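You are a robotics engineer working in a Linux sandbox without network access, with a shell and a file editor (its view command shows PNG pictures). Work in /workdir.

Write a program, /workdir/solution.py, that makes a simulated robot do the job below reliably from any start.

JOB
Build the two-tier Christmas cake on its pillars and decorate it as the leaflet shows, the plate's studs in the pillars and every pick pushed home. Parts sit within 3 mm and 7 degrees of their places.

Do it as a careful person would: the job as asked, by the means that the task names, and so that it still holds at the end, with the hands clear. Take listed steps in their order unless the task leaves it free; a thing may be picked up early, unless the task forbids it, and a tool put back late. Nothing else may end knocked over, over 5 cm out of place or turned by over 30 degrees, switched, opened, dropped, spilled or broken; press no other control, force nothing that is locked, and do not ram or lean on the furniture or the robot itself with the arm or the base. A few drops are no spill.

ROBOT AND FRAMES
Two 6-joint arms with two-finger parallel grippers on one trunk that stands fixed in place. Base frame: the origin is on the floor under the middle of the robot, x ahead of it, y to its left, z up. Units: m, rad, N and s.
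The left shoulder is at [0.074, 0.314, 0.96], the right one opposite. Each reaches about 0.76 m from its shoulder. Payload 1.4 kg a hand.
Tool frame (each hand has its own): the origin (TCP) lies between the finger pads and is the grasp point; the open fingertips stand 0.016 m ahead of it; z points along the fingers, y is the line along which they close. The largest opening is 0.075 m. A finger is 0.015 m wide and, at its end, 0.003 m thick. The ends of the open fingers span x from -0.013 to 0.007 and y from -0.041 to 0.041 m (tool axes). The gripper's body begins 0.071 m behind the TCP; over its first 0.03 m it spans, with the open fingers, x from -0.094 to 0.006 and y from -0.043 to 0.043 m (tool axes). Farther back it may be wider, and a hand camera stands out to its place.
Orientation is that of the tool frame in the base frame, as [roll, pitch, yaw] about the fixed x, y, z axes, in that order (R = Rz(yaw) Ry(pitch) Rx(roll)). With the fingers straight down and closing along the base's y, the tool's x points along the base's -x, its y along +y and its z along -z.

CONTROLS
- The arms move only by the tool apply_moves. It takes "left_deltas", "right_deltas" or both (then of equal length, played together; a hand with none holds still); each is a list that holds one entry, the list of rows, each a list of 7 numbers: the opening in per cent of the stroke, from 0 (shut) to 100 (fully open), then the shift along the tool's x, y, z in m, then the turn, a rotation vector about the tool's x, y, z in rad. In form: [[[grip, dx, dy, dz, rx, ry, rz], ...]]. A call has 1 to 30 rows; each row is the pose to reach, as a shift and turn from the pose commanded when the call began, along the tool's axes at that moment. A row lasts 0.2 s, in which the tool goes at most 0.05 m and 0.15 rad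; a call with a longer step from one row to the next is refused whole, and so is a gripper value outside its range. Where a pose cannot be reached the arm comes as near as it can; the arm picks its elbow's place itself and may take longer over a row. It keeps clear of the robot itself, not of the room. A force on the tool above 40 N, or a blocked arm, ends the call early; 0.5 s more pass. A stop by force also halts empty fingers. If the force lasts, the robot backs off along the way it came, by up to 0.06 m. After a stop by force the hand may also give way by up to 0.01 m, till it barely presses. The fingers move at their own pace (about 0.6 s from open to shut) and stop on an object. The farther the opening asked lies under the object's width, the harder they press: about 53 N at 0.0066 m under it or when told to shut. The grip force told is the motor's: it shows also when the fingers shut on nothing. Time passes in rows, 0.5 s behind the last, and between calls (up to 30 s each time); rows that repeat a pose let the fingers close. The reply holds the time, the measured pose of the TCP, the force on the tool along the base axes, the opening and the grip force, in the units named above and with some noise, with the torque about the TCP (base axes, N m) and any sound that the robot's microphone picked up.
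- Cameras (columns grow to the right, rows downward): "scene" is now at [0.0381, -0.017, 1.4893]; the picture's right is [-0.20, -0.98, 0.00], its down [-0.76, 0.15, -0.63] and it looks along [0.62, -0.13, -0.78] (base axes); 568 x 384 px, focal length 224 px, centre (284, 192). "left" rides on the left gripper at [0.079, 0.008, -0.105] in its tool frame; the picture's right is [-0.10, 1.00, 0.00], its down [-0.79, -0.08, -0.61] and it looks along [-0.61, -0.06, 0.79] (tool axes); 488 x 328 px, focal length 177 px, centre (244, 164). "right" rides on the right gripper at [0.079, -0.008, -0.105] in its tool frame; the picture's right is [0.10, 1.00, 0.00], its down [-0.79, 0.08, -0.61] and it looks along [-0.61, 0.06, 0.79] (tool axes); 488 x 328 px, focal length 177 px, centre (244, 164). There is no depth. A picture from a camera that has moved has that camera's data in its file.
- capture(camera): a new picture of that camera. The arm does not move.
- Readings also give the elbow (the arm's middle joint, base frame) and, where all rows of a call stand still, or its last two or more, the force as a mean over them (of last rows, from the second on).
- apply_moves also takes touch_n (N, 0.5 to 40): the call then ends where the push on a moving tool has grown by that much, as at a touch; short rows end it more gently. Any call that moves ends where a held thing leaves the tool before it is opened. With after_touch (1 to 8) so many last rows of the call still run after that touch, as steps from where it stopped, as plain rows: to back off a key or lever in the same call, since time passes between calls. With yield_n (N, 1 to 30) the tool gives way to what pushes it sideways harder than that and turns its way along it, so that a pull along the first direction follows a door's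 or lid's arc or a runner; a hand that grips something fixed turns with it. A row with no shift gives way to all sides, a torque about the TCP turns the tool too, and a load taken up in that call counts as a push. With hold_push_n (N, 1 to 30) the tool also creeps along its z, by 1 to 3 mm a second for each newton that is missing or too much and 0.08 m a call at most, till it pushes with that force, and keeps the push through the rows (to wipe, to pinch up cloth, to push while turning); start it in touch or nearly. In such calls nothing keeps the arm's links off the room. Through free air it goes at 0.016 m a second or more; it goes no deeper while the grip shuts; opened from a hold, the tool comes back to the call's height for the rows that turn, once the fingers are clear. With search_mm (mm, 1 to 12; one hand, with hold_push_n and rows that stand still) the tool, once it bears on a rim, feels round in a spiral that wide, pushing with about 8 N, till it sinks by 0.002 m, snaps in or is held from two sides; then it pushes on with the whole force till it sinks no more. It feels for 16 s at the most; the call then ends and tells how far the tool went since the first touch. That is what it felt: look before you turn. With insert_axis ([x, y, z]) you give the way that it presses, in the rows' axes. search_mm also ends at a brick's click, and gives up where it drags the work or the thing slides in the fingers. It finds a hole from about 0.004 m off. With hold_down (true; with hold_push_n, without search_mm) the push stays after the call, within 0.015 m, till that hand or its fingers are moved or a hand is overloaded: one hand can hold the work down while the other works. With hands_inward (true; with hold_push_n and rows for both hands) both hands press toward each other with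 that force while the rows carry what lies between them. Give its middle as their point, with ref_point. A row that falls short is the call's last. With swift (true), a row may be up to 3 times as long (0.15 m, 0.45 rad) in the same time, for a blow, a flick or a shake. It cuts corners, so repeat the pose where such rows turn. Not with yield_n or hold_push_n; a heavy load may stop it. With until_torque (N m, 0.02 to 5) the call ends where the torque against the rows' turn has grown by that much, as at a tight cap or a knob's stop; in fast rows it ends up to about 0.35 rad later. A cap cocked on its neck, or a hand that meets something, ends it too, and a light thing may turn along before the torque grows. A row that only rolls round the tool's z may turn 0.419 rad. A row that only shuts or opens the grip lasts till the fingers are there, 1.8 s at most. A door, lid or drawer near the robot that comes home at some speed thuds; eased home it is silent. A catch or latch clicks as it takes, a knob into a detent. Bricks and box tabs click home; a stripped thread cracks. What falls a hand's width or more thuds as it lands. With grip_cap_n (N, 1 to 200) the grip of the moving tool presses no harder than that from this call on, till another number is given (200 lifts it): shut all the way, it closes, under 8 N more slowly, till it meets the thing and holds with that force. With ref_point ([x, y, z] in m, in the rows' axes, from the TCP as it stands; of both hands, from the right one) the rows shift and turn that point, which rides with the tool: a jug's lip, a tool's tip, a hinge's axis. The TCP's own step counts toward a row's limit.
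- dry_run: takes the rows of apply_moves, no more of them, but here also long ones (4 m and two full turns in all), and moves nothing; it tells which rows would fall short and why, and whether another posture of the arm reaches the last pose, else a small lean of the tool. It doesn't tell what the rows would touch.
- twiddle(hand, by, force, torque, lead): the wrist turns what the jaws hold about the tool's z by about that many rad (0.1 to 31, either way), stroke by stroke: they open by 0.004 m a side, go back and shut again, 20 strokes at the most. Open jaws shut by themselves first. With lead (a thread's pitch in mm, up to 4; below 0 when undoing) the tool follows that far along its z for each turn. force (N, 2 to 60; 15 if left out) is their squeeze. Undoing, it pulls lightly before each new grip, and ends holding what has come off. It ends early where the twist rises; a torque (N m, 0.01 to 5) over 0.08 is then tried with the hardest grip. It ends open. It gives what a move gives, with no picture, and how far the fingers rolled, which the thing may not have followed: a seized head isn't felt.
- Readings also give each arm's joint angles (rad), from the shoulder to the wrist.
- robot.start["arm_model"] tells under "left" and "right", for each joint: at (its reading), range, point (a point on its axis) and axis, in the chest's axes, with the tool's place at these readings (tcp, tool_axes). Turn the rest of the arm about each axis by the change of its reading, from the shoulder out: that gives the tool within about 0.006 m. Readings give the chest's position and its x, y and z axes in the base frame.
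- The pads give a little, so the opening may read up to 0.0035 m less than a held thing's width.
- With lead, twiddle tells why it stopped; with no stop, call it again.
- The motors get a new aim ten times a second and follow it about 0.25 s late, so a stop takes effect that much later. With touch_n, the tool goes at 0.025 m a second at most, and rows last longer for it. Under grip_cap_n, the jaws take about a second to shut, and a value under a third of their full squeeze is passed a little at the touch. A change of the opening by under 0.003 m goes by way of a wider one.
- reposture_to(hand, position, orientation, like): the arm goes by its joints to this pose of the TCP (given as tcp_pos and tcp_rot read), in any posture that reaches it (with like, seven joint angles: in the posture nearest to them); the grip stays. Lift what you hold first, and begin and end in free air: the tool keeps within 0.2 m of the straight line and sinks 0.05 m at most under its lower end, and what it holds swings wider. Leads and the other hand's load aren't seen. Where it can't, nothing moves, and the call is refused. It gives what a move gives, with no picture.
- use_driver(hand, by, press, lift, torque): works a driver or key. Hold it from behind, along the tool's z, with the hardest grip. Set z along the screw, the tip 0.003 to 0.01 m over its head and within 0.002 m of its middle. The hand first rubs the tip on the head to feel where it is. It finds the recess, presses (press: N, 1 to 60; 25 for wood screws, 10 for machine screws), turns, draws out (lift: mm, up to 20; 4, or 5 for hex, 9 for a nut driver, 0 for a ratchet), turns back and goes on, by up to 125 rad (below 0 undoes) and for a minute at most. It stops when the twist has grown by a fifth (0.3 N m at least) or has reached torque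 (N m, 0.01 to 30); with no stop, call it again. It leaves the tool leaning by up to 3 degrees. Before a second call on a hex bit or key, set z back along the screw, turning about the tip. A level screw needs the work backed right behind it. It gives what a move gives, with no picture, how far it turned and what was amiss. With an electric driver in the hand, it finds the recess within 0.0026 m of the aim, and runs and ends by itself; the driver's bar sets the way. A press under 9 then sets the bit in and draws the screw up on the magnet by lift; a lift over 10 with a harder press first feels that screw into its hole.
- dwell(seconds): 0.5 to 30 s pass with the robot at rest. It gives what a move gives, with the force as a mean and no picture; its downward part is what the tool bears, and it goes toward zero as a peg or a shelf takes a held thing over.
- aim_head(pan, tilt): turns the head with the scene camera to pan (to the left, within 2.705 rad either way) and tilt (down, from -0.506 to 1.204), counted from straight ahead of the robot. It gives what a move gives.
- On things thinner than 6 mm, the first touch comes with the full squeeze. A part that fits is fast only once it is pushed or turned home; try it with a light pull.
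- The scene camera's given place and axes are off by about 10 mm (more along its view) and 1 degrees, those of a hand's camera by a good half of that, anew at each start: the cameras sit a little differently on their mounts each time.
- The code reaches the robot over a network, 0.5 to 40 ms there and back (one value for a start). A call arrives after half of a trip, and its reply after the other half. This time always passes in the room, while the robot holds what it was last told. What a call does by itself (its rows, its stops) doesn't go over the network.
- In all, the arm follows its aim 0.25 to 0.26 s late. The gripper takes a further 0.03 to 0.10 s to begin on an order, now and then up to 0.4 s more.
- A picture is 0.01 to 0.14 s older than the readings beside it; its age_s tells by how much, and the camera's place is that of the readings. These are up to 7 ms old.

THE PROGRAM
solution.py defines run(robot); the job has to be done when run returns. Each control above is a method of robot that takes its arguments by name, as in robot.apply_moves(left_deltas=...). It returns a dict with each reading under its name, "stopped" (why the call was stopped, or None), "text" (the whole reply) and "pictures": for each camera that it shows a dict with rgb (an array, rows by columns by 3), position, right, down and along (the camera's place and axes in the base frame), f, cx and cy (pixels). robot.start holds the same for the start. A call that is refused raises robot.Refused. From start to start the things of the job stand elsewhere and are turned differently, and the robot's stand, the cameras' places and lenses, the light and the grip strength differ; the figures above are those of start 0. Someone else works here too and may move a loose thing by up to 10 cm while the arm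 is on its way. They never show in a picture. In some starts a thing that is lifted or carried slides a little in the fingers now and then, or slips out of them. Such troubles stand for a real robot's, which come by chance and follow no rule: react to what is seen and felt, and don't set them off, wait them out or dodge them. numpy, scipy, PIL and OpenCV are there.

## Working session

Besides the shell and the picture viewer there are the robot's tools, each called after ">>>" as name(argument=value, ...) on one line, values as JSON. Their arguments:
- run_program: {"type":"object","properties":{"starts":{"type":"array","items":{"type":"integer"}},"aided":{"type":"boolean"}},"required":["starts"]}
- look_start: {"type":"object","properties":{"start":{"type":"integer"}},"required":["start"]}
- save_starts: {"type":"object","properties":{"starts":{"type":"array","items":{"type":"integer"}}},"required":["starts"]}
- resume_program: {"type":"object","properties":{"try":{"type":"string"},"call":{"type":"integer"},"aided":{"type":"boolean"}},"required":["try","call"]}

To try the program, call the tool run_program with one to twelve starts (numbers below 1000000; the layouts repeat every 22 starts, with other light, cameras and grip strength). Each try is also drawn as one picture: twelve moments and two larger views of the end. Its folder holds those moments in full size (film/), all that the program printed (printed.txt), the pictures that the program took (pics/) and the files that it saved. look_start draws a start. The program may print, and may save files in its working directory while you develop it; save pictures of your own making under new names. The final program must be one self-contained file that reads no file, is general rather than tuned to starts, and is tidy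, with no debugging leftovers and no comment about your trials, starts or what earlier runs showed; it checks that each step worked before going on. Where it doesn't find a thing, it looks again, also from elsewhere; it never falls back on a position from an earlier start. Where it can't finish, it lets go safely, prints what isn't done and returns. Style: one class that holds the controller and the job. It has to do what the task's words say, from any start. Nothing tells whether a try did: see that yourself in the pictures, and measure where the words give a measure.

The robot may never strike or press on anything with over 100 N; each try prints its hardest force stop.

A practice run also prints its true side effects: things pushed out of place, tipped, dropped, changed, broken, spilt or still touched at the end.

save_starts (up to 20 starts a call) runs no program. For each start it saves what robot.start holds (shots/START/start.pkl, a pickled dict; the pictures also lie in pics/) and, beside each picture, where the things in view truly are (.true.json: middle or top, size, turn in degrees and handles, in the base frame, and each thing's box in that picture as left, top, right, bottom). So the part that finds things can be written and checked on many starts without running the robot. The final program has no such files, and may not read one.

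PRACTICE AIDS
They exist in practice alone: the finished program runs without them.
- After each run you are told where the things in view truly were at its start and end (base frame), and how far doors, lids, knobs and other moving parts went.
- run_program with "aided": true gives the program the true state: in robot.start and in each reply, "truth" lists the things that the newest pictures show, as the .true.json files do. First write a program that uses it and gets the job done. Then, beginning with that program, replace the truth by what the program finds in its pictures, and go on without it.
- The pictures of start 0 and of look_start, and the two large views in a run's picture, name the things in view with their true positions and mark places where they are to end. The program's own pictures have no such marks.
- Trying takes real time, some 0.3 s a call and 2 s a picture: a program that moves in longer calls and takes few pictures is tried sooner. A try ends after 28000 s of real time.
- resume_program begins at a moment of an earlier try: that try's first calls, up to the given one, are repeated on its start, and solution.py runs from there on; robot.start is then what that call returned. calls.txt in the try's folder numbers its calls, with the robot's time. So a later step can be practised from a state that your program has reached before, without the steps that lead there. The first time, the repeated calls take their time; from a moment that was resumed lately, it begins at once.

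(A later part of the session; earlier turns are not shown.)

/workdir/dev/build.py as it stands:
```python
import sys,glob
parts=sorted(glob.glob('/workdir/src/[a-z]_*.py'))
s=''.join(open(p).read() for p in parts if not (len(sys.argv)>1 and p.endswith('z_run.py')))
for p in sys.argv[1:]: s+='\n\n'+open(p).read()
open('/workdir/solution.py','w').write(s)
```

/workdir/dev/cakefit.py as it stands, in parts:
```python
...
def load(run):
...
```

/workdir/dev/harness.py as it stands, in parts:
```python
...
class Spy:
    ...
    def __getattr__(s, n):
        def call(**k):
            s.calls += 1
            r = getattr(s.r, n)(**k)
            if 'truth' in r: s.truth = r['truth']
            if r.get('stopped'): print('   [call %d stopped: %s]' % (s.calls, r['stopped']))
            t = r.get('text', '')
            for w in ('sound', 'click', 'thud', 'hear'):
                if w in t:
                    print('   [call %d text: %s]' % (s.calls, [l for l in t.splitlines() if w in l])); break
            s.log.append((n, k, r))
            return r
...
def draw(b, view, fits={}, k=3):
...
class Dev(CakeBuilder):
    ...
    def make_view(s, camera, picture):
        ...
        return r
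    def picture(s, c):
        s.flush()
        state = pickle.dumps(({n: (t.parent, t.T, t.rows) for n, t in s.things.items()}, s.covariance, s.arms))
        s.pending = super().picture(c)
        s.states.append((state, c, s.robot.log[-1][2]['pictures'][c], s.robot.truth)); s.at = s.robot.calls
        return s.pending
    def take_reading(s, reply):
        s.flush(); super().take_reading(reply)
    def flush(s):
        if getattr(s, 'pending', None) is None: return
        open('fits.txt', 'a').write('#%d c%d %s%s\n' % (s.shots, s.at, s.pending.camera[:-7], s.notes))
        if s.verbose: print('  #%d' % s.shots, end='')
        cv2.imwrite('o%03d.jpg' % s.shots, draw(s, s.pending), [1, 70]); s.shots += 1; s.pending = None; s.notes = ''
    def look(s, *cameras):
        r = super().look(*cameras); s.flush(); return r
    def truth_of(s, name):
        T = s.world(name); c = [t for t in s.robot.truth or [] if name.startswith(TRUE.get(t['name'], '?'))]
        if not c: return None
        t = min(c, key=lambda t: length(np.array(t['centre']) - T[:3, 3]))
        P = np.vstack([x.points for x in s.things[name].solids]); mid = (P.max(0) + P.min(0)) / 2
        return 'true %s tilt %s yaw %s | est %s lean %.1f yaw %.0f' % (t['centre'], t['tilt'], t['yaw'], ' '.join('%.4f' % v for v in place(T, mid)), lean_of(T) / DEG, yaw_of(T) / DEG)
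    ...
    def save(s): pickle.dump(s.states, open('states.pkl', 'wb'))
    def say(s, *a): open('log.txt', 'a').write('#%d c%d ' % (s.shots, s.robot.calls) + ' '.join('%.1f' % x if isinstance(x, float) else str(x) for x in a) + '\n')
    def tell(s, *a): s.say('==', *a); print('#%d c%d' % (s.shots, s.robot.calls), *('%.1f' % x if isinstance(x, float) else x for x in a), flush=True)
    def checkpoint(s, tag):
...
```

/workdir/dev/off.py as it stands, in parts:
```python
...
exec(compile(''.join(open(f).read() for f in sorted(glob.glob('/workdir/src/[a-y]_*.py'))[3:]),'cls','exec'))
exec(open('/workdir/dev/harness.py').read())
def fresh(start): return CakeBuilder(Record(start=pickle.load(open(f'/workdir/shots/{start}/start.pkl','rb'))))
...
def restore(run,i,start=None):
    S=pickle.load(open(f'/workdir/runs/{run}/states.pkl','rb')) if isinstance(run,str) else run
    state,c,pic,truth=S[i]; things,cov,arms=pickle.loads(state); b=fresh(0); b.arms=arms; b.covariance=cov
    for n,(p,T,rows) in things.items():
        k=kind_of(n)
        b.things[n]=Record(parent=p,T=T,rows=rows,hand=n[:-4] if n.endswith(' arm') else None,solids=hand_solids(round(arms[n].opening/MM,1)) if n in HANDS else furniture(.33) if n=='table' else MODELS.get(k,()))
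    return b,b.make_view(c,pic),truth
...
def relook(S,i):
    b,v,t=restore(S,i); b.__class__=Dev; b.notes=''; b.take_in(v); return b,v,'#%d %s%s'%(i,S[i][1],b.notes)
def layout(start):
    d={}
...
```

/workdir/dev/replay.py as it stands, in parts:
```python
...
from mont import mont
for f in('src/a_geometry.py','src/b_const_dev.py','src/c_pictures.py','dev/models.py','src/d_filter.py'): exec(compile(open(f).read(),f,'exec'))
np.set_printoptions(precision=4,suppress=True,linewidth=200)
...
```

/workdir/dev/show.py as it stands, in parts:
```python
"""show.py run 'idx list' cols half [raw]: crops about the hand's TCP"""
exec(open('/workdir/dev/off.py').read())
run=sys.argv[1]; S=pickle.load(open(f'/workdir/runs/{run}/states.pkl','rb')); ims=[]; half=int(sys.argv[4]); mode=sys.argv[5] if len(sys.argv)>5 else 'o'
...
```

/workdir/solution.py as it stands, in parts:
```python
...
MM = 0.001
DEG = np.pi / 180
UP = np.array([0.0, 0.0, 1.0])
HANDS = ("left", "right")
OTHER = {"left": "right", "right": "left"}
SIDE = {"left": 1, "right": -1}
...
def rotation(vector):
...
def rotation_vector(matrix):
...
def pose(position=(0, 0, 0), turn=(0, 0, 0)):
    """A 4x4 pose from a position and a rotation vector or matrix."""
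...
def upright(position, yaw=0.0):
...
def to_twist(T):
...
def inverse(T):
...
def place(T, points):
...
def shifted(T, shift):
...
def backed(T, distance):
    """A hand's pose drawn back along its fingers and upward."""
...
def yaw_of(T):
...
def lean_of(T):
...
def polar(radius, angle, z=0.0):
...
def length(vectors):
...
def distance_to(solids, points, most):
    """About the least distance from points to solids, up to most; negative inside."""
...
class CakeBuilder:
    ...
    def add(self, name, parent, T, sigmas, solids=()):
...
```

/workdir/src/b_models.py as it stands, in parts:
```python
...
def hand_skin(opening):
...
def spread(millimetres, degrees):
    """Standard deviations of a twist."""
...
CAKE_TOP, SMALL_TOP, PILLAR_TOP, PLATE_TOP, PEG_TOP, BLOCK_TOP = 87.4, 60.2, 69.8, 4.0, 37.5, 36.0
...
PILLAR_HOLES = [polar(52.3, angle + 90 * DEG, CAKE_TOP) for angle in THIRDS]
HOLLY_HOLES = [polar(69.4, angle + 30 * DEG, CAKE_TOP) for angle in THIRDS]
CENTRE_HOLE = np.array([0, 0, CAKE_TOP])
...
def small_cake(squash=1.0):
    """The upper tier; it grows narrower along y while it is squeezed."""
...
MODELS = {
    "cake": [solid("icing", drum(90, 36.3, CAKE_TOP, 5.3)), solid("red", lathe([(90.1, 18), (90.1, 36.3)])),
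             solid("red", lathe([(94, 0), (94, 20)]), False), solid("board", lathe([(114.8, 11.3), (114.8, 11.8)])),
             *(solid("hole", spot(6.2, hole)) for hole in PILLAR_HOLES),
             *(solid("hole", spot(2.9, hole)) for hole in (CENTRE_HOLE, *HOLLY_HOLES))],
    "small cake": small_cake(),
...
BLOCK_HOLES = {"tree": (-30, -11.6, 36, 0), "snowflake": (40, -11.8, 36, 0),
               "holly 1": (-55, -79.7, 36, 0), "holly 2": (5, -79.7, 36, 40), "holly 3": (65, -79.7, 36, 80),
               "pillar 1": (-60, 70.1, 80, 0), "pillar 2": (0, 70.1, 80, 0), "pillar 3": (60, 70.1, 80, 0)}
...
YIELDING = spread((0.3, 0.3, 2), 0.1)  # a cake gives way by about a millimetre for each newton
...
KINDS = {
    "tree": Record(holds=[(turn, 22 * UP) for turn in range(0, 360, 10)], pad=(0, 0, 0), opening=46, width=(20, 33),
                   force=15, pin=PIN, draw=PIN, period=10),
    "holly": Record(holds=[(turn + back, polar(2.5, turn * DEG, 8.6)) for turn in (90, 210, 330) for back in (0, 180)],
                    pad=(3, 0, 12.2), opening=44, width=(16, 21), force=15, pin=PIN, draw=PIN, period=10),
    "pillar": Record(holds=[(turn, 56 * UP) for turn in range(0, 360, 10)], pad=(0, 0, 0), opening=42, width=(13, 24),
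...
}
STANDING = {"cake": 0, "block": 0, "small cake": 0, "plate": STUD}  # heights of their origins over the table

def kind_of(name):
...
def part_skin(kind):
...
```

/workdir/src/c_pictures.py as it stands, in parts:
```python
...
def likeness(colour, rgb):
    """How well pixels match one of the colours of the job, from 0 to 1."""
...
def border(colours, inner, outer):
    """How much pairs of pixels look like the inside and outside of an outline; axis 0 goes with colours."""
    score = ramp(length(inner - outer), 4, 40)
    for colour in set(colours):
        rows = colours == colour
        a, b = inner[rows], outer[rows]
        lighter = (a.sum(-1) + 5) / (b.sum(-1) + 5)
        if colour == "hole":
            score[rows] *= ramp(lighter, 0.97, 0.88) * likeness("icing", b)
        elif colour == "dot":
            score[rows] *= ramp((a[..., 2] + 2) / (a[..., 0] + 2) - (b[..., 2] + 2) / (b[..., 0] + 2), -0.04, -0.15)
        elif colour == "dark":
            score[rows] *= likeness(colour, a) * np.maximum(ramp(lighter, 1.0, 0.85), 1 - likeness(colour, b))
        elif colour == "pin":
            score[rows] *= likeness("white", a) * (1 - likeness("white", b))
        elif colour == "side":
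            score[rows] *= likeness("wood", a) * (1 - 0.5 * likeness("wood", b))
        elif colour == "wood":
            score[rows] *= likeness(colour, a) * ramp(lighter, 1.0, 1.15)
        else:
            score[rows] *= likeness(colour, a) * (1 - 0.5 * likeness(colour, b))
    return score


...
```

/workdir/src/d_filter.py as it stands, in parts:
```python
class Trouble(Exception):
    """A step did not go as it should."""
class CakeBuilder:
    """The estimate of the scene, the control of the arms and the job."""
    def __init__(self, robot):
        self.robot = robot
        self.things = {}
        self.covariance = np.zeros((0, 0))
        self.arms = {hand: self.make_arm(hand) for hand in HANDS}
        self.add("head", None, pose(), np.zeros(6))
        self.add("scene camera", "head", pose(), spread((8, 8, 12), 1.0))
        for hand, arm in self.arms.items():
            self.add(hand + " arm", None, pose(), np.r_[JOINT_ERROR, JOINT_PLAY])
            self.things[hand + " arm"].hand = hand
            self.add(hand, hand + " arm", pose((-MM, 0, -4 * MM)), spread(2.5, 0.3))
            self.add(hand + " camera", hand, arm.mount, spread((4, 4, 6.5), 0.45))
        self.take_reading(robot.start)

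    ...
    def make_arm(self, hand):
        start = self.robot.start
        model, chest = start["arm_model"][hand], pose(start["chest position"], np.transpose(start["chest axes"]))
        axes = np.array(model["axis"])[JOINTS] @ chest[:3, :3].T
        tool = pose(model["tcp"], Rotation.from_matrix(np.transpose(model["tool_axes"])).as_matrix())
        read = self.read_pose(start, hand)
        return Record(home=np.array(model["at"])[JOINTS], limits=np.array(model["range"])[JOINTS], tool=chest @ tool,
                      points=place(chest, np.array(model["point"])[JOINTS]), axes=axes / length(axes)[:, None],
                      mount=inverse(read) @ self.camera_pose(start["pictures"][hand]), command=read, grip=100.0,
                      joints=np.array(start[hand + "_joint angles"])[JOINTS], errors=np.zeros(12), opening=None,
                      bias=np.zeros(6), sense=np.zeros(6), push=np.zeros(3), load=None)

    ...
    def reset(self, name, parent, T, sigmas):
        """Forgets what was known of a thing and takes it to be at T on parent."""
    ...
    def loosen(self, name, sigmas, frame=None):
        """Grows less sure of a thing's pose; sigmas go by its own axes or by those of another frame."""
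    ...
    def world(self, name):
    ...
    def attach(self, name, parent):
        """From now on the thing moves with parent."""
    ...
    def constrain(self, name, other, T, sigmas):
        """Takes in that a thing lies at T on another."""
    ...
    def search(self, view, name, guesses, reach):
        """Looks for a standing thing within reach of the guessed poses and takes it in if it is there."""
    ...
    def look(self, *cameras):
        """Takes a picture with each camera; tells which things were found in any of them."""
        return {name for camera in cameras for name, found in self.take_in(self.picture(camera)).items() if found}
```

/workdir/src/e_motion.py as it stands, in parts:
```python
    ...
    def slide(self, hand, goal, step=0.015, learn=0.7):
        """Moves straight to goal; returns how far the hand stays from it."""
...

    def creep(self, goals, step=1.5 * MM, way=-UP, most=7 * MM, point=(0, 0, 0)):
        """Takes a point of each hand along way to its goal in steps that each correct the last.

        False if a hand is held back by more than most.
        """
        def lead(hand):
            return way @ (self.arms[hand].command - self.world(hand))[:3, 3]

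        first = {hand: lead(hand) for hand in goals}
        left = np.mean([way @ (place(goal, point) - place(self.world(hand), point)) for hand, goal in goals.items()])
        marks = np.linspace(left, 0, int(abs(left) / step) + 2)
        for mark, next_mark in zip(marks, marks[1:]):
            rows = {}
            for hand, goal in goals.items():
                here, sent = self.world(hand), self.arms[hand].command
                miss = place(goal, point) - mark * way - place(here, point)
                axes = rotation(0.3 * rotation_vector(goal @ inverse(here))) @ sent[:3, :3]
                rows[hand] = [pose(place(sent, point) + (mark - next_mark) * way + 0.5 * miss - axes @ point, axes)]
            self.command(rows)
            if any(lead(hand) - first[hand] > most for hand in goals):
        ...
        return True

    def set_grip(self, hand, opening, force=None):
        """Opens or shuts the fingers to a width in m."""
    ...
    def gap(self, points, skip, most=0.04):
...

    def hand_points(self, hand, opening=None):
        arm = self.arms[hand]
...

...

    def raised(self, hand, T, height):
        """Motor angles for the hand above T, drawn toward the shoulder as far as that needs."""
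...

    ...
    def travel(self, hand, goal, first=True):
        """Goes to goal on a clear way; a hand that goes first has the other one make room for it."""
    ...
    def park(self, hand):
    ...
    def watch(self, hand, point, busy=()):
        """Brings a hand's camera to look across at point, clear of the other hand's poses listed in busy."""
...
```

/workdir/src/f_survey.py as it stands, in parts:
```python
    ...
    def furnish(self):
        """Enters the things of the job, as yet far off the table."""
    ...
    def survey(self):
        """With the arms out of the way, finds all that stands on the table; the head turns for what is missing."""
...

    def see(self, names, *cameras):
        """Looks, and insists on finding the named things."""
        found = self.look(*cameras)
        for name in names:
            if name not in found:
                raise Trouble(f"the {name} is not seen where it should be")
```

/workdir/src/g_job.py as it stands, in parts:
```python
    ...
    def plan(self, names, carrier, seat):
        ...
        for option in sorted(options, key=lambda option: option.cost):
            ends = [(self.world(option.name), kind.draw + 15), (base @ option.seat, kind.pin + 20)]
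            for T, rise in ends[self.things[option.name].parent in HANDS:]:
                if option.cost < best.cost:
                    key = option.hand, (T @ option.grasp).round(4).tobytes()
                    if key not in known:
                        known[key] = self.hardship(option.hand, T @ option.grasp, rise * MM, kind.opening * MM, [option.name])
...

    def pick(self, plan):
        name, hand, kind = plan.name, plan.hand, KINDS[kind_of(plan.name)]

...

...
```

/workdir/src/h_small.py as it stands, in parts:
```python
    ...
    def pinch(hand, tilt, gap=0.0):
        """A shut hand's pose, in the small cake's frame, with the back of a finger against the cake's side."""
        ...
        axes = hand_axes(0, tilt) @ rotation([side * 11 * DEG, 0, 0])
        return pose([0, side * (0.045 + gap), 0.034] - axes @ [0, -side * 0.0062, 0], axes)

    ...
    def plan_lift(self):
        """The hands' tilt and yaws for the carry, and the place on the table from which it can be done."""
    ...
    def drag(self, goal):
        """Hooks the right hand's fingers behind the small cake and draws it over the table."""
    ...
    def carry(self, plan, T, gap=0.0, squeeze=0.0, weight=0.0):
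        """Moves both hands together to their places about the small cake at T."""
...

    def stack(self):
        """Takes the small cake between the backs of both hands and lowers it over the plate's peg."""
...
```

```bash
cd /workdir && python3 - <<'E'
p='src/c_pictures.py'; s=open(p).read()
s=s.replace('''        else:
            score[rows] *= likeness(colour, a) * (1 - 0.5 * likeness(colour, b))
''','''        else:
            inside, outside = likeness(colour, a), likeness(colour, b)
            unblurred = likeness(colour, np.maximum(1.5 * a - 0.5 * b, 0)) if colour in ("gold", "green", "red") else 0
            score[rows] *= np.maximum(inside * (1 - 0.5 * outside), 0.4 * unblurred * (1 - outside))
''')
open(p,'w').write(s)

p='src/d_filter.py'; s=open(p).read()
s=s.replace('''        return {name for camera in cameras for name, found in self.take_in(self.picture(camera)).items() if found}''',
'''        views = [self.picture(camera) for camera in cameras]
        return {name for view in views for name, found in self.take_in(view).items() if found}''')
s=s.replace('''        self.things = {}
''','''        self.things, self.seated = {}, {}
''')
s=s.replace("bias=np.zeros(6), sense=np.zeros(6), push=np.zeros(3), load=None)","bias=np.zeros(6), sense=np.zeros(6), push=np.zeros(3), load=None)")
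open(p,'w').write(s)

p='src/e_motion.py'; s=open(p).read()
s=s.replace("most=7 * MM, point=(0, 0, 0)):","most=7 * MM, point=(0, 0, 0), gain=0.5):")
s=s.replace("int(abs(left) / step) + 2)","max(int(abs(left) / step), 2) + 2)")
s=s.replace("rotation(0.3 * rotation_vector","rotation(0.6 * gain * rotation_vector").replace("+ 0.5 * miss -","+ gain * miss -")
open(p,'w').write(s)

p='src/f_survey.py'; s=open(p).read()
old=s[s.index('    def see'):]
s=s.replace(old,'''    def see(self, names, *cameras):
        """Looks, twice if need be, and insists on finding the named things."""
        for _ in range(2):
            found = self.look(*cameras)
            names = [name for name in names if name not in found]
            if not names:
                return
            for name in names:
                self.loosen(name, spread(4, 5) if self.things[name].parent else spread((5, 5, 0.5), (0, 0, 3)))
        raise Trouble(f"the {names[0]} is not seen where it should be")
''')
open(p,'w').write(s)

p='src/g_job.py'; s=open(p).read()
old=s[s.index('    def pick'):]
new='''    def grips(self, hand, name):
        least, most = KINDS[kind_of(name)].width
        return least * MM < self.arms[hand].opening < most * MM

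    def pick(self, plan):
        name, hand, kind = plan.name, plan.hand, KINDS[kind_of(plan.name)]

        def goal(back):
            self.see([name], hand)
            return backed(self.world(name) @ plan.grasp, back)

        if self.world(name)[1, 3] * SIDE[hand] < 0:
            self.park(OTHER[hand])
        self.set_grip(hand, kind.opening * MM)
        self.travel(hand, backed(self.world(name) @ plan.grasp, 0.07))
        self.slide(hand, goal(0.035))
        self.slide(hand, goal(0.015))
        grasp = goal(0)
        way = (grasp - backed(grasp, 1))[:3, 3]
        for _ in range(3):
            if not self.creep({hand: grasp}, 2.5 * MM, way / length(way)):
                raise Trouble(f"the fingers do not get round the {name}")
            grasp = goal(0)
            self.say('at grasp', to_twist(inverse(grasp) @ self.world(hand)) * [1e3, 1e3, 1e3, 57, 57, 57])
            if length((grasp - self.world(hand))[:3, 3]) < 1.8 * MM:
                break
        self.set_grip(hand, 0, kind.force)
        self.loosen(name, spread(0.7, (1.5, 1.5, 5)))
        if not self.grips(hand, name):
            raise Trouble(f"the fingers have shut to {self.arms[hand].opening / MM:.0f} mm on the {name}")
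        self.attach(name, hand)
        self.arms[hand].load = name
        self.look(hand)
        self.slide(hand, shifted(self.world(hand), (kind.draw + 15) * MM * UP), 0.006)
        self.slacken(hand, 1)
        self.see([name], hand)
        self.say('in hand', self.arms[hand].opening * 1e3, to_twist(plan.grasp @ self.things[name].T) * [1e3, 1e3, 1e3, 57, 57, 57], self.truth_of(name))

    def slacken(self, hand, amount):
        """Allows for the load having slid or swung between the pads."""
        self.loosen(self.arms[hand].load, amount * spread((1, 0.2, 1), (0.7, 2.5, 0.7)), self.world(hand))

    def insert(self, plan):
        name, hand, kind, carrier = plan.name, plan.hand, KINDS[kind_of(plan.name)], plan.carrier
        other, end = OTHER[hand], -kind.pin * MM * UP

        def goal(height):
            """The hand's pose with the end of the pin at height over the hole."""
            return self.world(carrier) @ plan.seat @ pose(height * MM * UP - end) @ inverse(self.things[name].T)

        def lower(height, step, most, gain=0.5):
            self.creep({hand: goal(height)}, step * MM, most=most * MM, point=place(self.things[name].T, end), gain=gain)

        def look():
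            """How far the end of the pin is seen to be beside the hole and over its mouth, in mm."""
            self.slacken(hand, 0.3)
            self.see([name, carrier], hand, other)
            T = inverse(self.world(carrier) @ plan.seat) @ self.world(name)
            self.say('tip', place(T, end) * 1e3, 'lean', rotation_vector(T) / DEG, self.reading[hand + '_force'], self.truth_of(name))
            x, y, z = place(T, end) / MM
            return np.hypot(x, y), z

        self.travel(hand, goal(20))
        self.watch(other, place(self.world(carrier) @ plan.seat, 0.02 * UP), [goal(-kind.pin), goal(20)])
        self.slacken(hand, 1)
        for _ in range(4):
            look()
            self.slide(hand, goal(14))
            look()
            lower(6, 1.5, 7)
            if look()[0] > 2:
                lower(4, 0.6, 7)
                look()
            lower(-5, 1.5, 12)
            self.loosen(carrier, YIELDING)
            beside, over = look()
            if over < -2.5 or beside < 1.3:
                break
            self.slide(hand, goal(20))
            self.loosen(carrier, YIELDING)
        else:
            raise Trouble(f"the {name} does not find its hole")
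        for _ in range(4):
            clear = distance_to(self.things[carrier].solids, place(inverse(self.world(carrier)) @ goal(-kind.pin),
                                                                   self.hand_points(hand, loaded=False)), 2 * MM)
            depth = min(kind.pin + 1, kind.pin + clear / MM)
            lower(-depth, 3, 14)
            self.loosen(carrier, YIELDING)
            if look()[1] < 1.8 - depth:
                break
        self.release(hand, carrier)
        self.loosen(carrier, YIELDING)
        self.see([name], hand, other)
        self.tell(name, to_twist(inverse(plan.seat) @ self.things[name].T) * [1e3, 1e3, 1e3, 57, 57, 57], self.truth_of(name))
        self.confirm(name, carrier, plan.seat)

    def release(self, hand, carrier):
        """Leaves the load on carrier and backs off."""
        name = self.arms[hand].load
        self.attach(name, carrier)
        self.arms[hand].load = None
        self.set_grip(hand, KINDS[kind_of(name)].opening * MM)
        self.slide(hand, backed(self.world(hand), 0.04))
        self.loosen(name, spread(0.7, 1.5))

    def confirm(self, name, carrier, seat):
        """Takes a part as seated if that is how it is seen."""
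        off = inverse(self.world(carrier) @ seat) @ self.world(name)
        if length(off[:2, 3]) > 3 * MM or off[2, 3] > 2.2 * MM or lean_of(off) > 6 * DEG:
            raise Trouble(f"the {name} is not home")
        self.seated[name] = seat
        self.constrain(name, carrier, seat @ pose(turn=yaw_of(off) * UP), spread(0.5, (0.7, 0.7, 20)))

    def fill(self, kind, carrier, seat):
        """Puts a part of a kind into a seat; one that has left the block goes before the others."""
        names = [name for name in self.things if kind_of(name) == kind and name not in self.seated]
        names = [name for name in names if self.things[name].parent != "block"] or names
        plan = self.plan(names, carrier, seat)
        self.tell(plan.name, plan.hand, 'tilt %.0f cost %.2f' % (180 - lean_of(plan.grasp) / DEG, plan.cost), self.reading['time'])
        if not self.arms[plan.hand].load:
            self.pick(plan)
            plan = self.plan([plan.name], carrier, seat)
        self.insert(plan)
'''
s=s.replace(old,new)
open(p,'w').write(s)

p='src/e_motion.py'; s=open(p).read()
old=s[s.index('    def hand_points'):s.index('    def raised')]
new='''    def hand_points(self, hand, loaded=True):
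        arm = self.arms[hand]
        points = hand_skin(round(arm.opening / MM))
        if arm.load and loaded:
            return np.vstack([points, place(self.things[arm.load].T, part_skin(kind_of(arm.load)))])
        return points

    def room(self, hand, T, skip=()):
        """The free room round a hand and its load if the hand were at T."""
        return self.gap(place(T, self.hand_points(hand)), (hand, self.arms[hand].load, *skip))

'''
s=s.replace(old,new)
open(p,'w').write(s)

p='src/h_small.py'; s=open(p).read()
s=s.replace("0.034] - axes","0.032] - axes")
old=s[s.index('    def stack'):]
new='''    def fetch(self):
        """Brings the small cake to where both hands can lift it."""
        for _ in range(3):
            plan = self.plan_lift()
            self.tell('plan', plan.dragged, plan.point * 1e3, plan.tilt / DEG, plan.first / DEG, plan.last / DEG, plan.cost, self.reading['time'])
            if not plan.dragged:
                return plan
            self.drag(plan.point)
        raise Trouble("the small cake does not come within reach")

    def over_peg(self):
        """Looks at the held small cake; tells how far it is beside the peg and over the plate, in mm."""
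        self.loosen("small cake", spread(2, 2))
        self.see(["small cake", "plate"], *HANDS)
        x, y, z = (inverse(self.world("plate")) @ self.world("small cake"))[:3, 3] / MM
        self.say('over peg', (self.world('small cake') - self.world('plate'))[:3, 3] * 1e3, rotation_vector(self.world('small cake')) / DEG, *[((inverse(self.world('small cake')) @ self.world(h))[:3, 3] * 1e3, self.reading[h + '_force']) for h in HANDS], self.truth_of('small cake'), self.reading['time'])
        return np.hypot(x, y), z - PLATE_TOP

    def steer(self, height, step, gain=0.5):
        """Brings the held small cake upright to a height over the plate, at an even squeeze."""
        cake = self.world("small cake")
        goal = upright(place(self.world("plate"), (PLATE_TOP + height) * MM * UP), yaw_of(cake))
        held = {hand: inverse(cake) @ self.world(hand) for hand in HANDS}
        slack = held["left"][1, 3] - held["right"][1, 3] - SPAN
        self.creep({hand: goal @ shifted(held[hand], [0, -SIDE[hand] * slack / 2, 0]) for hand in HANDS},
                   step * MM, most=0.012, gain=gain)

    def thread(self):
        """Lowers the held small cake over the peg onto the plate."""
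        peg = PEG_TOP - PLATE_TOP
        self.over_peg()
        self.steer(peg + 11, 1.5)
        self.over_peg()
        for _ in range(4):
            for _ in range(3):
                self.steer(peg + 4, 1)
                if self.over_peg()[0] < 1.5:
                    break
            self.steer(peg - 10, 2, 0.35)
            if self.over_peg()[1] < peg - 5:
                break
        else:
            raise Trouble("the small cake does not find the peg")
        for _ in range(3):
            self.steer(0, 3, 0.25)
            if self.over_peg()[1] < 2.5:
                break

    def stack(self):
        """Takes the small cake between the backs of both hands and sets it on the plate."""
        name, plan = "small cake", self.fetch()
        cake = self.things[name]

        def source():
            return upright(self.world(name)[:3, 3], plan.first)

        for hand in HANDS[::-1]:
            self.set_grip(hand, 2 * MM)
            self.travel(hand, shifted(source(), 0.08 * UP) @ self.pinch(hand, plan.tilt, 0.025), False)
            self.see([name], hand)
        self.carry(plan, source(), 0.018)
        self.see([name], *HANDS)
        start, over = source(), upright(place(self.world("plate"), (PEG_TOP + 22) * MM * UP), plan.last)
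        high = upright([*start[:2, 3], over[2, 3]], plan.first)
        self.carry(plan, start, 0.01)
        self.carry(plan, start, 0, SQUEEZE)
        self.reset(name, "right", inverse(self.world("right")) @ shifted(start, -5 * MM * UP), spread(4, 3))
        cake.solids = small_cake(SQUASH)
        try:
            self.carry(plan, shifted(start, 0.025 * UP), 0, SQUEEZE, WEIGHT)
            self.see([name], *HANDS)
            self.say(self.truth_of(name))
            self.carry(plan, high, 0, SQUEEZE, WEIGHT)
            self.carry(plan, over, 0, SQUEEZE, WEIGHT)
            self.thread()
            end, carrier = upright(self.world(name)[:3, 3], plan.last), "plate"
        except Trouble as trouble:
            self.tell('TROUBLE in carry', trouble)
            if self.world("right")[2, 3] > 0.9:
                self.carry(plan, over, 0, SQUEEZE, WEIGHT)
                self.carry(plan, high, 0, SQUEEZE, WEIGHT)
            self.carry(plan, shifted(start, 0.025 * UP), 0, SQUEEZE, WEIGHT)
            self.carry(plan, shifted(start, 8 * MM * UP), 0, SQUEEZE)
            end, carrier = start, None
        cake.solids = MODELS[name]
        self.attach(name, carrier)
        self.carry(plan, shifted(end, 0.01 * UP), 0.022)
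        self.carry(plan, shifted(end, polar(-0.05, yaw_of(end), 0.045)), 0.03)
        if carrier is None:
            self.reset(name, None, start, spread((8, 8, 0.2), 0.05))
            raise Trouble("the small cake had to be set down again")
        seat = pose(PLATE_TOP * MM * UP)
        self.reset(name, "plate", seat, spread(3, 3))
        self.see([name], *HANDS)
        self.tell('released', to_twist(inverse(seat) @ cake.T) * [1e3, 1e3, 1e3, 57, 57, 57], self.truth_of(name))
        self.confirm(name, "plate", seat)
'''
s=s.replace(old,new)
open(p,'w').write(s)
p='src/b_models.py'; s=open(p).read()
s=s.replace('''STANDING =''','''# The small cake between both hands: the push and the weight in N, the TCPs' distance and its width's share that is left.
SQUEEZE, WEIGHT, SPAN, SQUASH = 6.0, 5.0, 0.098, 0.83
STANDING =''')
open(p,'w').write(s)
E
cat > src/i_order.py <<'E'

    # ------------------------------------------------------------ the order of work, and setbacks

    def back_off(self):
        """Notes what the hands have lost and takes them out of close quarters."""
        for hand, arm in self.arms.items():
            arm.push = np.zeros(3)
            if arm.load:
                self.set_grip(hand, 0, KINDS[kind_of(arm.load)].force)
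                if arm.opening < 5 * MM:
                    self.tell('LOST', arm.load, self.truth_of(arm.load))
                    self.attach(arm.load, None)
                    self.lost, arm.load = arm.load, None
            if not arm.load and arm.opening < 0.035:
                self.set_grip(hand, 0.044)
            for _ in range(6):
                here = self.world(hand)
                if self.room(hand, here, HANDS) > 0.012:
                    break
                self.slide(hand, shifted(here, 0.02 * UP) if arm.load else backed(here, 0.025))

    def recover(self, name):
        """Looks for a part that has left the fingers in the holes where it may have stayed."""
        last = self.world(name)
        holes = [("block", pose(np.array(hole[:3]) * MM)) for hole in BLOCK_HOLES.values()]
        holes += [("cake", pose(hole * MM)) for hole in (CENTRE_HOLE, *HOLLY_HOLES, *PILLAR_HOLES)]
        carrier, seat = min(holes, key=lambda hole: length((self.world(hole[0]) @ hole[1] - last)[:2, 3]))
        self.reset(name, carrier, upright(seat[:3, 3], yaw_of(inverse(self.world(carrier)) @ last)), spread((1, 1, 5), (3, 3, 15)))
        self.watch("left", self.world(name)[:3, 3])
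        self.see([name], "left")

    def persist(self, step, *arguments):
        """Does a step; after a setback it takes stock and begins that step again."""
        for attempt in range(ATTEMPTS):
            try:
                if attempt:
                    self.back_off()
                    self.survey()
                    if self.lost:
                        self.recover(self.lost)
                        self.lost = None
                return step(*arguments)
            except Trouble as trouble:
                print(f"Setback: {trouble}.")
                self.tell('TROUBLE', trouble, self.reading['time'])
                self.checkpoint('trouble%d' % self.robot.calls)
        raise Trouble("it went wrong too often")

    def size_up(self):
        """Finds all things, and brings each arm into line with the large cake."""
        self.survey()
        for hand in HANDS[::-1]:
            self.watch(hand, place(self.world("cake"), CENTRE_HOLE * MM))
            self.see(["cake"], hand)

    def set_plate(self):
        if self.things["plate"].parent is None:
            self.watch("right", self.world("plate")[:3, 3])
            view = self.picture("right")
            self.take_in(view)
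            if not self.search(view, "plate", [self.world("plate")], 0.01):
                raise Trouble("the plate is not seen where it should be")
        self.fill("plate", "cake", pose((CAKE_TOP + PILLAR_TOP) * MM * UP))

    def build(self):
        self.lost = None
        self.furnish()
        self.persist(self.size_up)
        for kind, holes in (("tree", [CENTRE_HOLE]), ("holly", HOLLY_HOLES), ("pillar", PILLAR_HOLES)):
            self.checkpoint(kind)
            for hole in sorted(holes, key=lambda hole: -length(place(self.world("cake"), hole * MM) - self.arms["left"].points[0])):
                self.persist(self.fill, kind, "cake", pose(hole * MM))
        self.checkpoint('plate')
        self.persist(self.set_plate)
        self.checkpoint('small')
        self.persist(self.stack)
        self.checkpoint('flake')
        self.persist(self.fill, "snowflake", "small cake", pose(SMALL_TOP * MM * UP))
        for hand in HANDS:
            self.park(hand)
E
sed -i 's/^STANDING =/ATTEMPTS = 4\nSTANDING =/' src/b_models.py
python3 - <<'E'
p='/workdir/dev/harness.py'; s=open(p).read()
old=s[s.index('    def picture(s, c):'):s.index('    def truth_of')]
new='''    def picture(s, c):
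        v = super().picture(c); v.raw = s.robot.log[-1][2]['pictures'][c]; v.truth = s.robot.truth; v.call = s.robot.calls; s.robot.log = []
        return v
    def record(s, view):
        if not hasattr(view, 'raw') or hasattr(view, 'done'): return
        s.flush(); view.done = True; s.pending = view
        s.states.append((pickle.dumps(({n: (t.parent, t.T, t.rows) for n, t in s.things.items()}, s.covariance, s.arms)), view.camera[:-7], view.raw, view.truth))
    def take_in(s, view):
        s.record(view); return super().take_in(view)
    def locate(s, view, name):
        s.record(view); return super().locate(view, name)
    def flush(s):
        if getattr(s, 'pending', None) is None: return
        open('fits.txt', 'a').write('#%d c%d %s%s\\n' % (s.shots, s.pending.call, s.pending.camera[:-7], s.notes))
        s.shots += 1; s.pending = None; s.notes = ''
    def look(s, *cameras):
        r = super().look(*cameras); s.flush(); return r
'''
s=s.replace(old,new)
s=s.replace("if not c: return None","if not c: return 'unseen'")
open(p,'w').write(s)
p='/workdir/dev/off.py'; s=open(p).read()
s=s.replace("else MODELS.get(k,()))","else small_cake(SQUASH) if n=='small cake' and p=='right' else MODELS.get(k,()))")
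open(p,'w').write(s)
p='/workdir/dev/show.py'; s=open(p).read()
s=s.replace("    b,v,t=restore(S,i)\n    o=cv2.imread(f'/workdir/runs/{run}/o{i:03d}.jpg');","    b,v,t=relook(S,i); print(t[:300])\n    o=draw(b,v);")
open(p,'w').write(s)
E
cat > /tmp/t7.py <<'E'
def run(robot):
    b = Dev(robot)
    try:
        b.build()
    except Trouble as e:
        b.tell('GAVE UP', e, b.reading['time'])
    finally:
        b.flush(); b.save()
E
python3 dev/build.py dev/harness.py /tmp/t7.py; python3 -m pyflakes solution.py 2>&1 | head; cat > /tmp/a.py <<'E'
exec(open('/workdir/dev/off.py').read())
S=pickle.load(open('/workdir/runs/031_start2/states.pkl','rb'))
for sq in (.80,.83,.86):
  for i in (180,182,184,186):
    b,v,t=restore(S,i); b.__class__=Dev; b.notes=''; b.things['small cake'].solids=small_cake(sq); b.take_in(v)
    v=CakeBuilder.make_view(b,S[i+1][1],S[i+1][2]); b.take_in(v); t=[t for t in S[i+1][3] if t['name']=='small fruit cake'][0]
    print(sq,i,(place(b.world('small cake'),(0,0,.03))-b.world('plate')[:3,3])*1e3-(np.array(t['centre'])-[.5975,-.0335,.8972])*1e3,[x for x in b.notes.split() if 'small' in x])
E
python3 /tmp/a.py
```

```text
python3.13: No module named pyflakes
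0.8 180 [-0.9 0.5 -1.1] ['smallcake:233/0.83/4.7', 'smallcake:264/0.79/3.3']
0.8 182 [-1.1 0.2 -0.2] ['smallcake:228/0.71/3.8', 'smallcake:267/0.82/6.6']
0.8 184 [-0.2 -0.1 -1.1] ['smallcake:233/0.72/4.6', 'smallcake:265/0.85/3.7']
0.8 186 [-0.5 0.5 -1.4] ['smallcake:241/0.87/3.6', 'smallcake:261/0.76/3.1']
0.83 180 [-0.4 0.2 -0.5] ['smallcake:234/0.87/3.9', 'smallcake:265/0.84/3.2']
0.83 182 [-1.2 0.3 0.3] ['smallcake:234/0.90/3.9', 'smallcake:267/0.79/3.2']
0.83 184 [-0.2 -0.1 -0.5] ['smallcake:237/0.90/4.4', 'smallcake:270/0.90/3.3']
0.83 186 [0.0 -0.2 -0.9] ['smallcake:239/0.88/2.3', 'smallcake:263/0.90/2.6']
0.86 180 [0.2 -1.5 -0.6] ['smallcake:235/0.78/4.5', 'smallcake:269/0.64/2.6!', 'smallcake:269/0.66/3.0']
0.86 182 [-0.7 -0.6 1.0] ['smallcake:235/0.81/3.5', 'smallcake:272/0.58/4.2!', 'smallcake:272/0.59/4.1']
0.86 184 [0.4 -1.6 -0.3] ['smallcake:237/0.83/3.7', 'smallcake:271/0.71/2.3']
0.86 186 [0.5 -1.8 -0.9] ['smallcake:241/0.78/2.8', 'smallcake:268/0.67/3.7!', 'smallcake:268/0.67/3.8']
```

```bash
cd /workdir && python3 - <<'E'
p='src/g_job.py'; s=open(p).read()
s=s.replace('''            ends = [(self.world(option.name), kind.draw + 15), (base @ option.seat, kind.pin + 20)]
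            for T, rise in ends[self.things[option.name].parent in HANDS:]:
''','''            ends = [(self.world(option.name), kind.draw + 15), (base @ option.seat, kind.pin + 20)]
            if self.things[option.name].parent in HANDS:
                ends = [(shifted(base @ option.seat, 5 * MM * UP), kind.pin + 12)]
            for T, rise in ends:
''')
open(p,'w').write(s)
p='dev/harness.py'; s=open(p).read()
s=s.replace("s.say('==', *a); print('#%d c%d' % (s.shots, s.robot.calls), *('%.1f' % x if isinstance(x, float) else x for x in a), flush=True)","s.say('==', *a)")
s=s.replace("if r.get('stopped'): print('   [call %d stopped: %s]' % (s.calls, r['stopped']))","if r.get('stopped'): open('log.txt', 'a').write('c%d == STOPPED %s\\n' % (s.calls, r['stopped']))")
s=s.replace("print('   [call %d text: %s]' % (s.calls, [l for l in t.splitlines() if w in l])); break","open('log.txt', 'a').write('c%d == SOUND %s\\n' % (s.calls, [l for l in t.splitlines() if w in l])); break")
open(p,'w').write(s)
E
python3 dev/build.py dev/harness.py /tmp/t7.py; cat > dev/names.py <<'E'
"""crude check for undefined names and attributes of self"""
import ast,builtins,re
src=open('/workdir/solution.py').read(); tree=ast.parse(src)
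bound=set(dir(builtins))
for n in ast.walk(tree):
    if isinstance(n,ast.Name) and isinstance(n.ctx,ast.Store): bound.add(n.id)
    elif isinstance(n,(ast.FunctionDef,ast.ClassDef)): bound.add(n.name)
    elif isinstance(n,ast.arg): bound.add(n.arg)
    elif isinstance(n,ast.alias): bound.add((n.asname or n.name).split('.')[0])
    elif isinstance(n,ast.ExceptHandler) and n.name: bound.add(n.name)
used={n.id for n in ast.walk(tree) if isinstance(n,ast.Name) and isinstance(n.ctx,ast.Load)}
print('undefined',used-bound)
attrs={n.attr for n in ast.walk(tree) if isinstance(n,ast.Attribute) and isinstance(n.ctx,ast.Store)}|{n.name for n in ast.walk(tree) if isinstance(n,ast.FunctionDef)}
loads={n.attr for n in ast.walk(tree) if isinstance(n,ast.Attribute) and isinstance(n.ctx,ast.Load)}
print('self.?',{n.attr for n in ast.walk(tree) if isinstance(n,ast.Attribute) and getattr(n.value,'id','')=='self'}-attrs)
top={n.name for n in ast.walk(tree) if isinstance(n,ast.FunctionDef)}|{t.id for n in tree.body if isinstance(n,ast.Assign) for x in n.targets for t in ast.walk(x) if isinstance(t,ast.Name)}
print('unused',top-used-loads)
E
python3 dev/names.py
```

```text
undefined set()
self.? set()
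unused {'resumed', 'run', '__getattr__', 'felt'}
```

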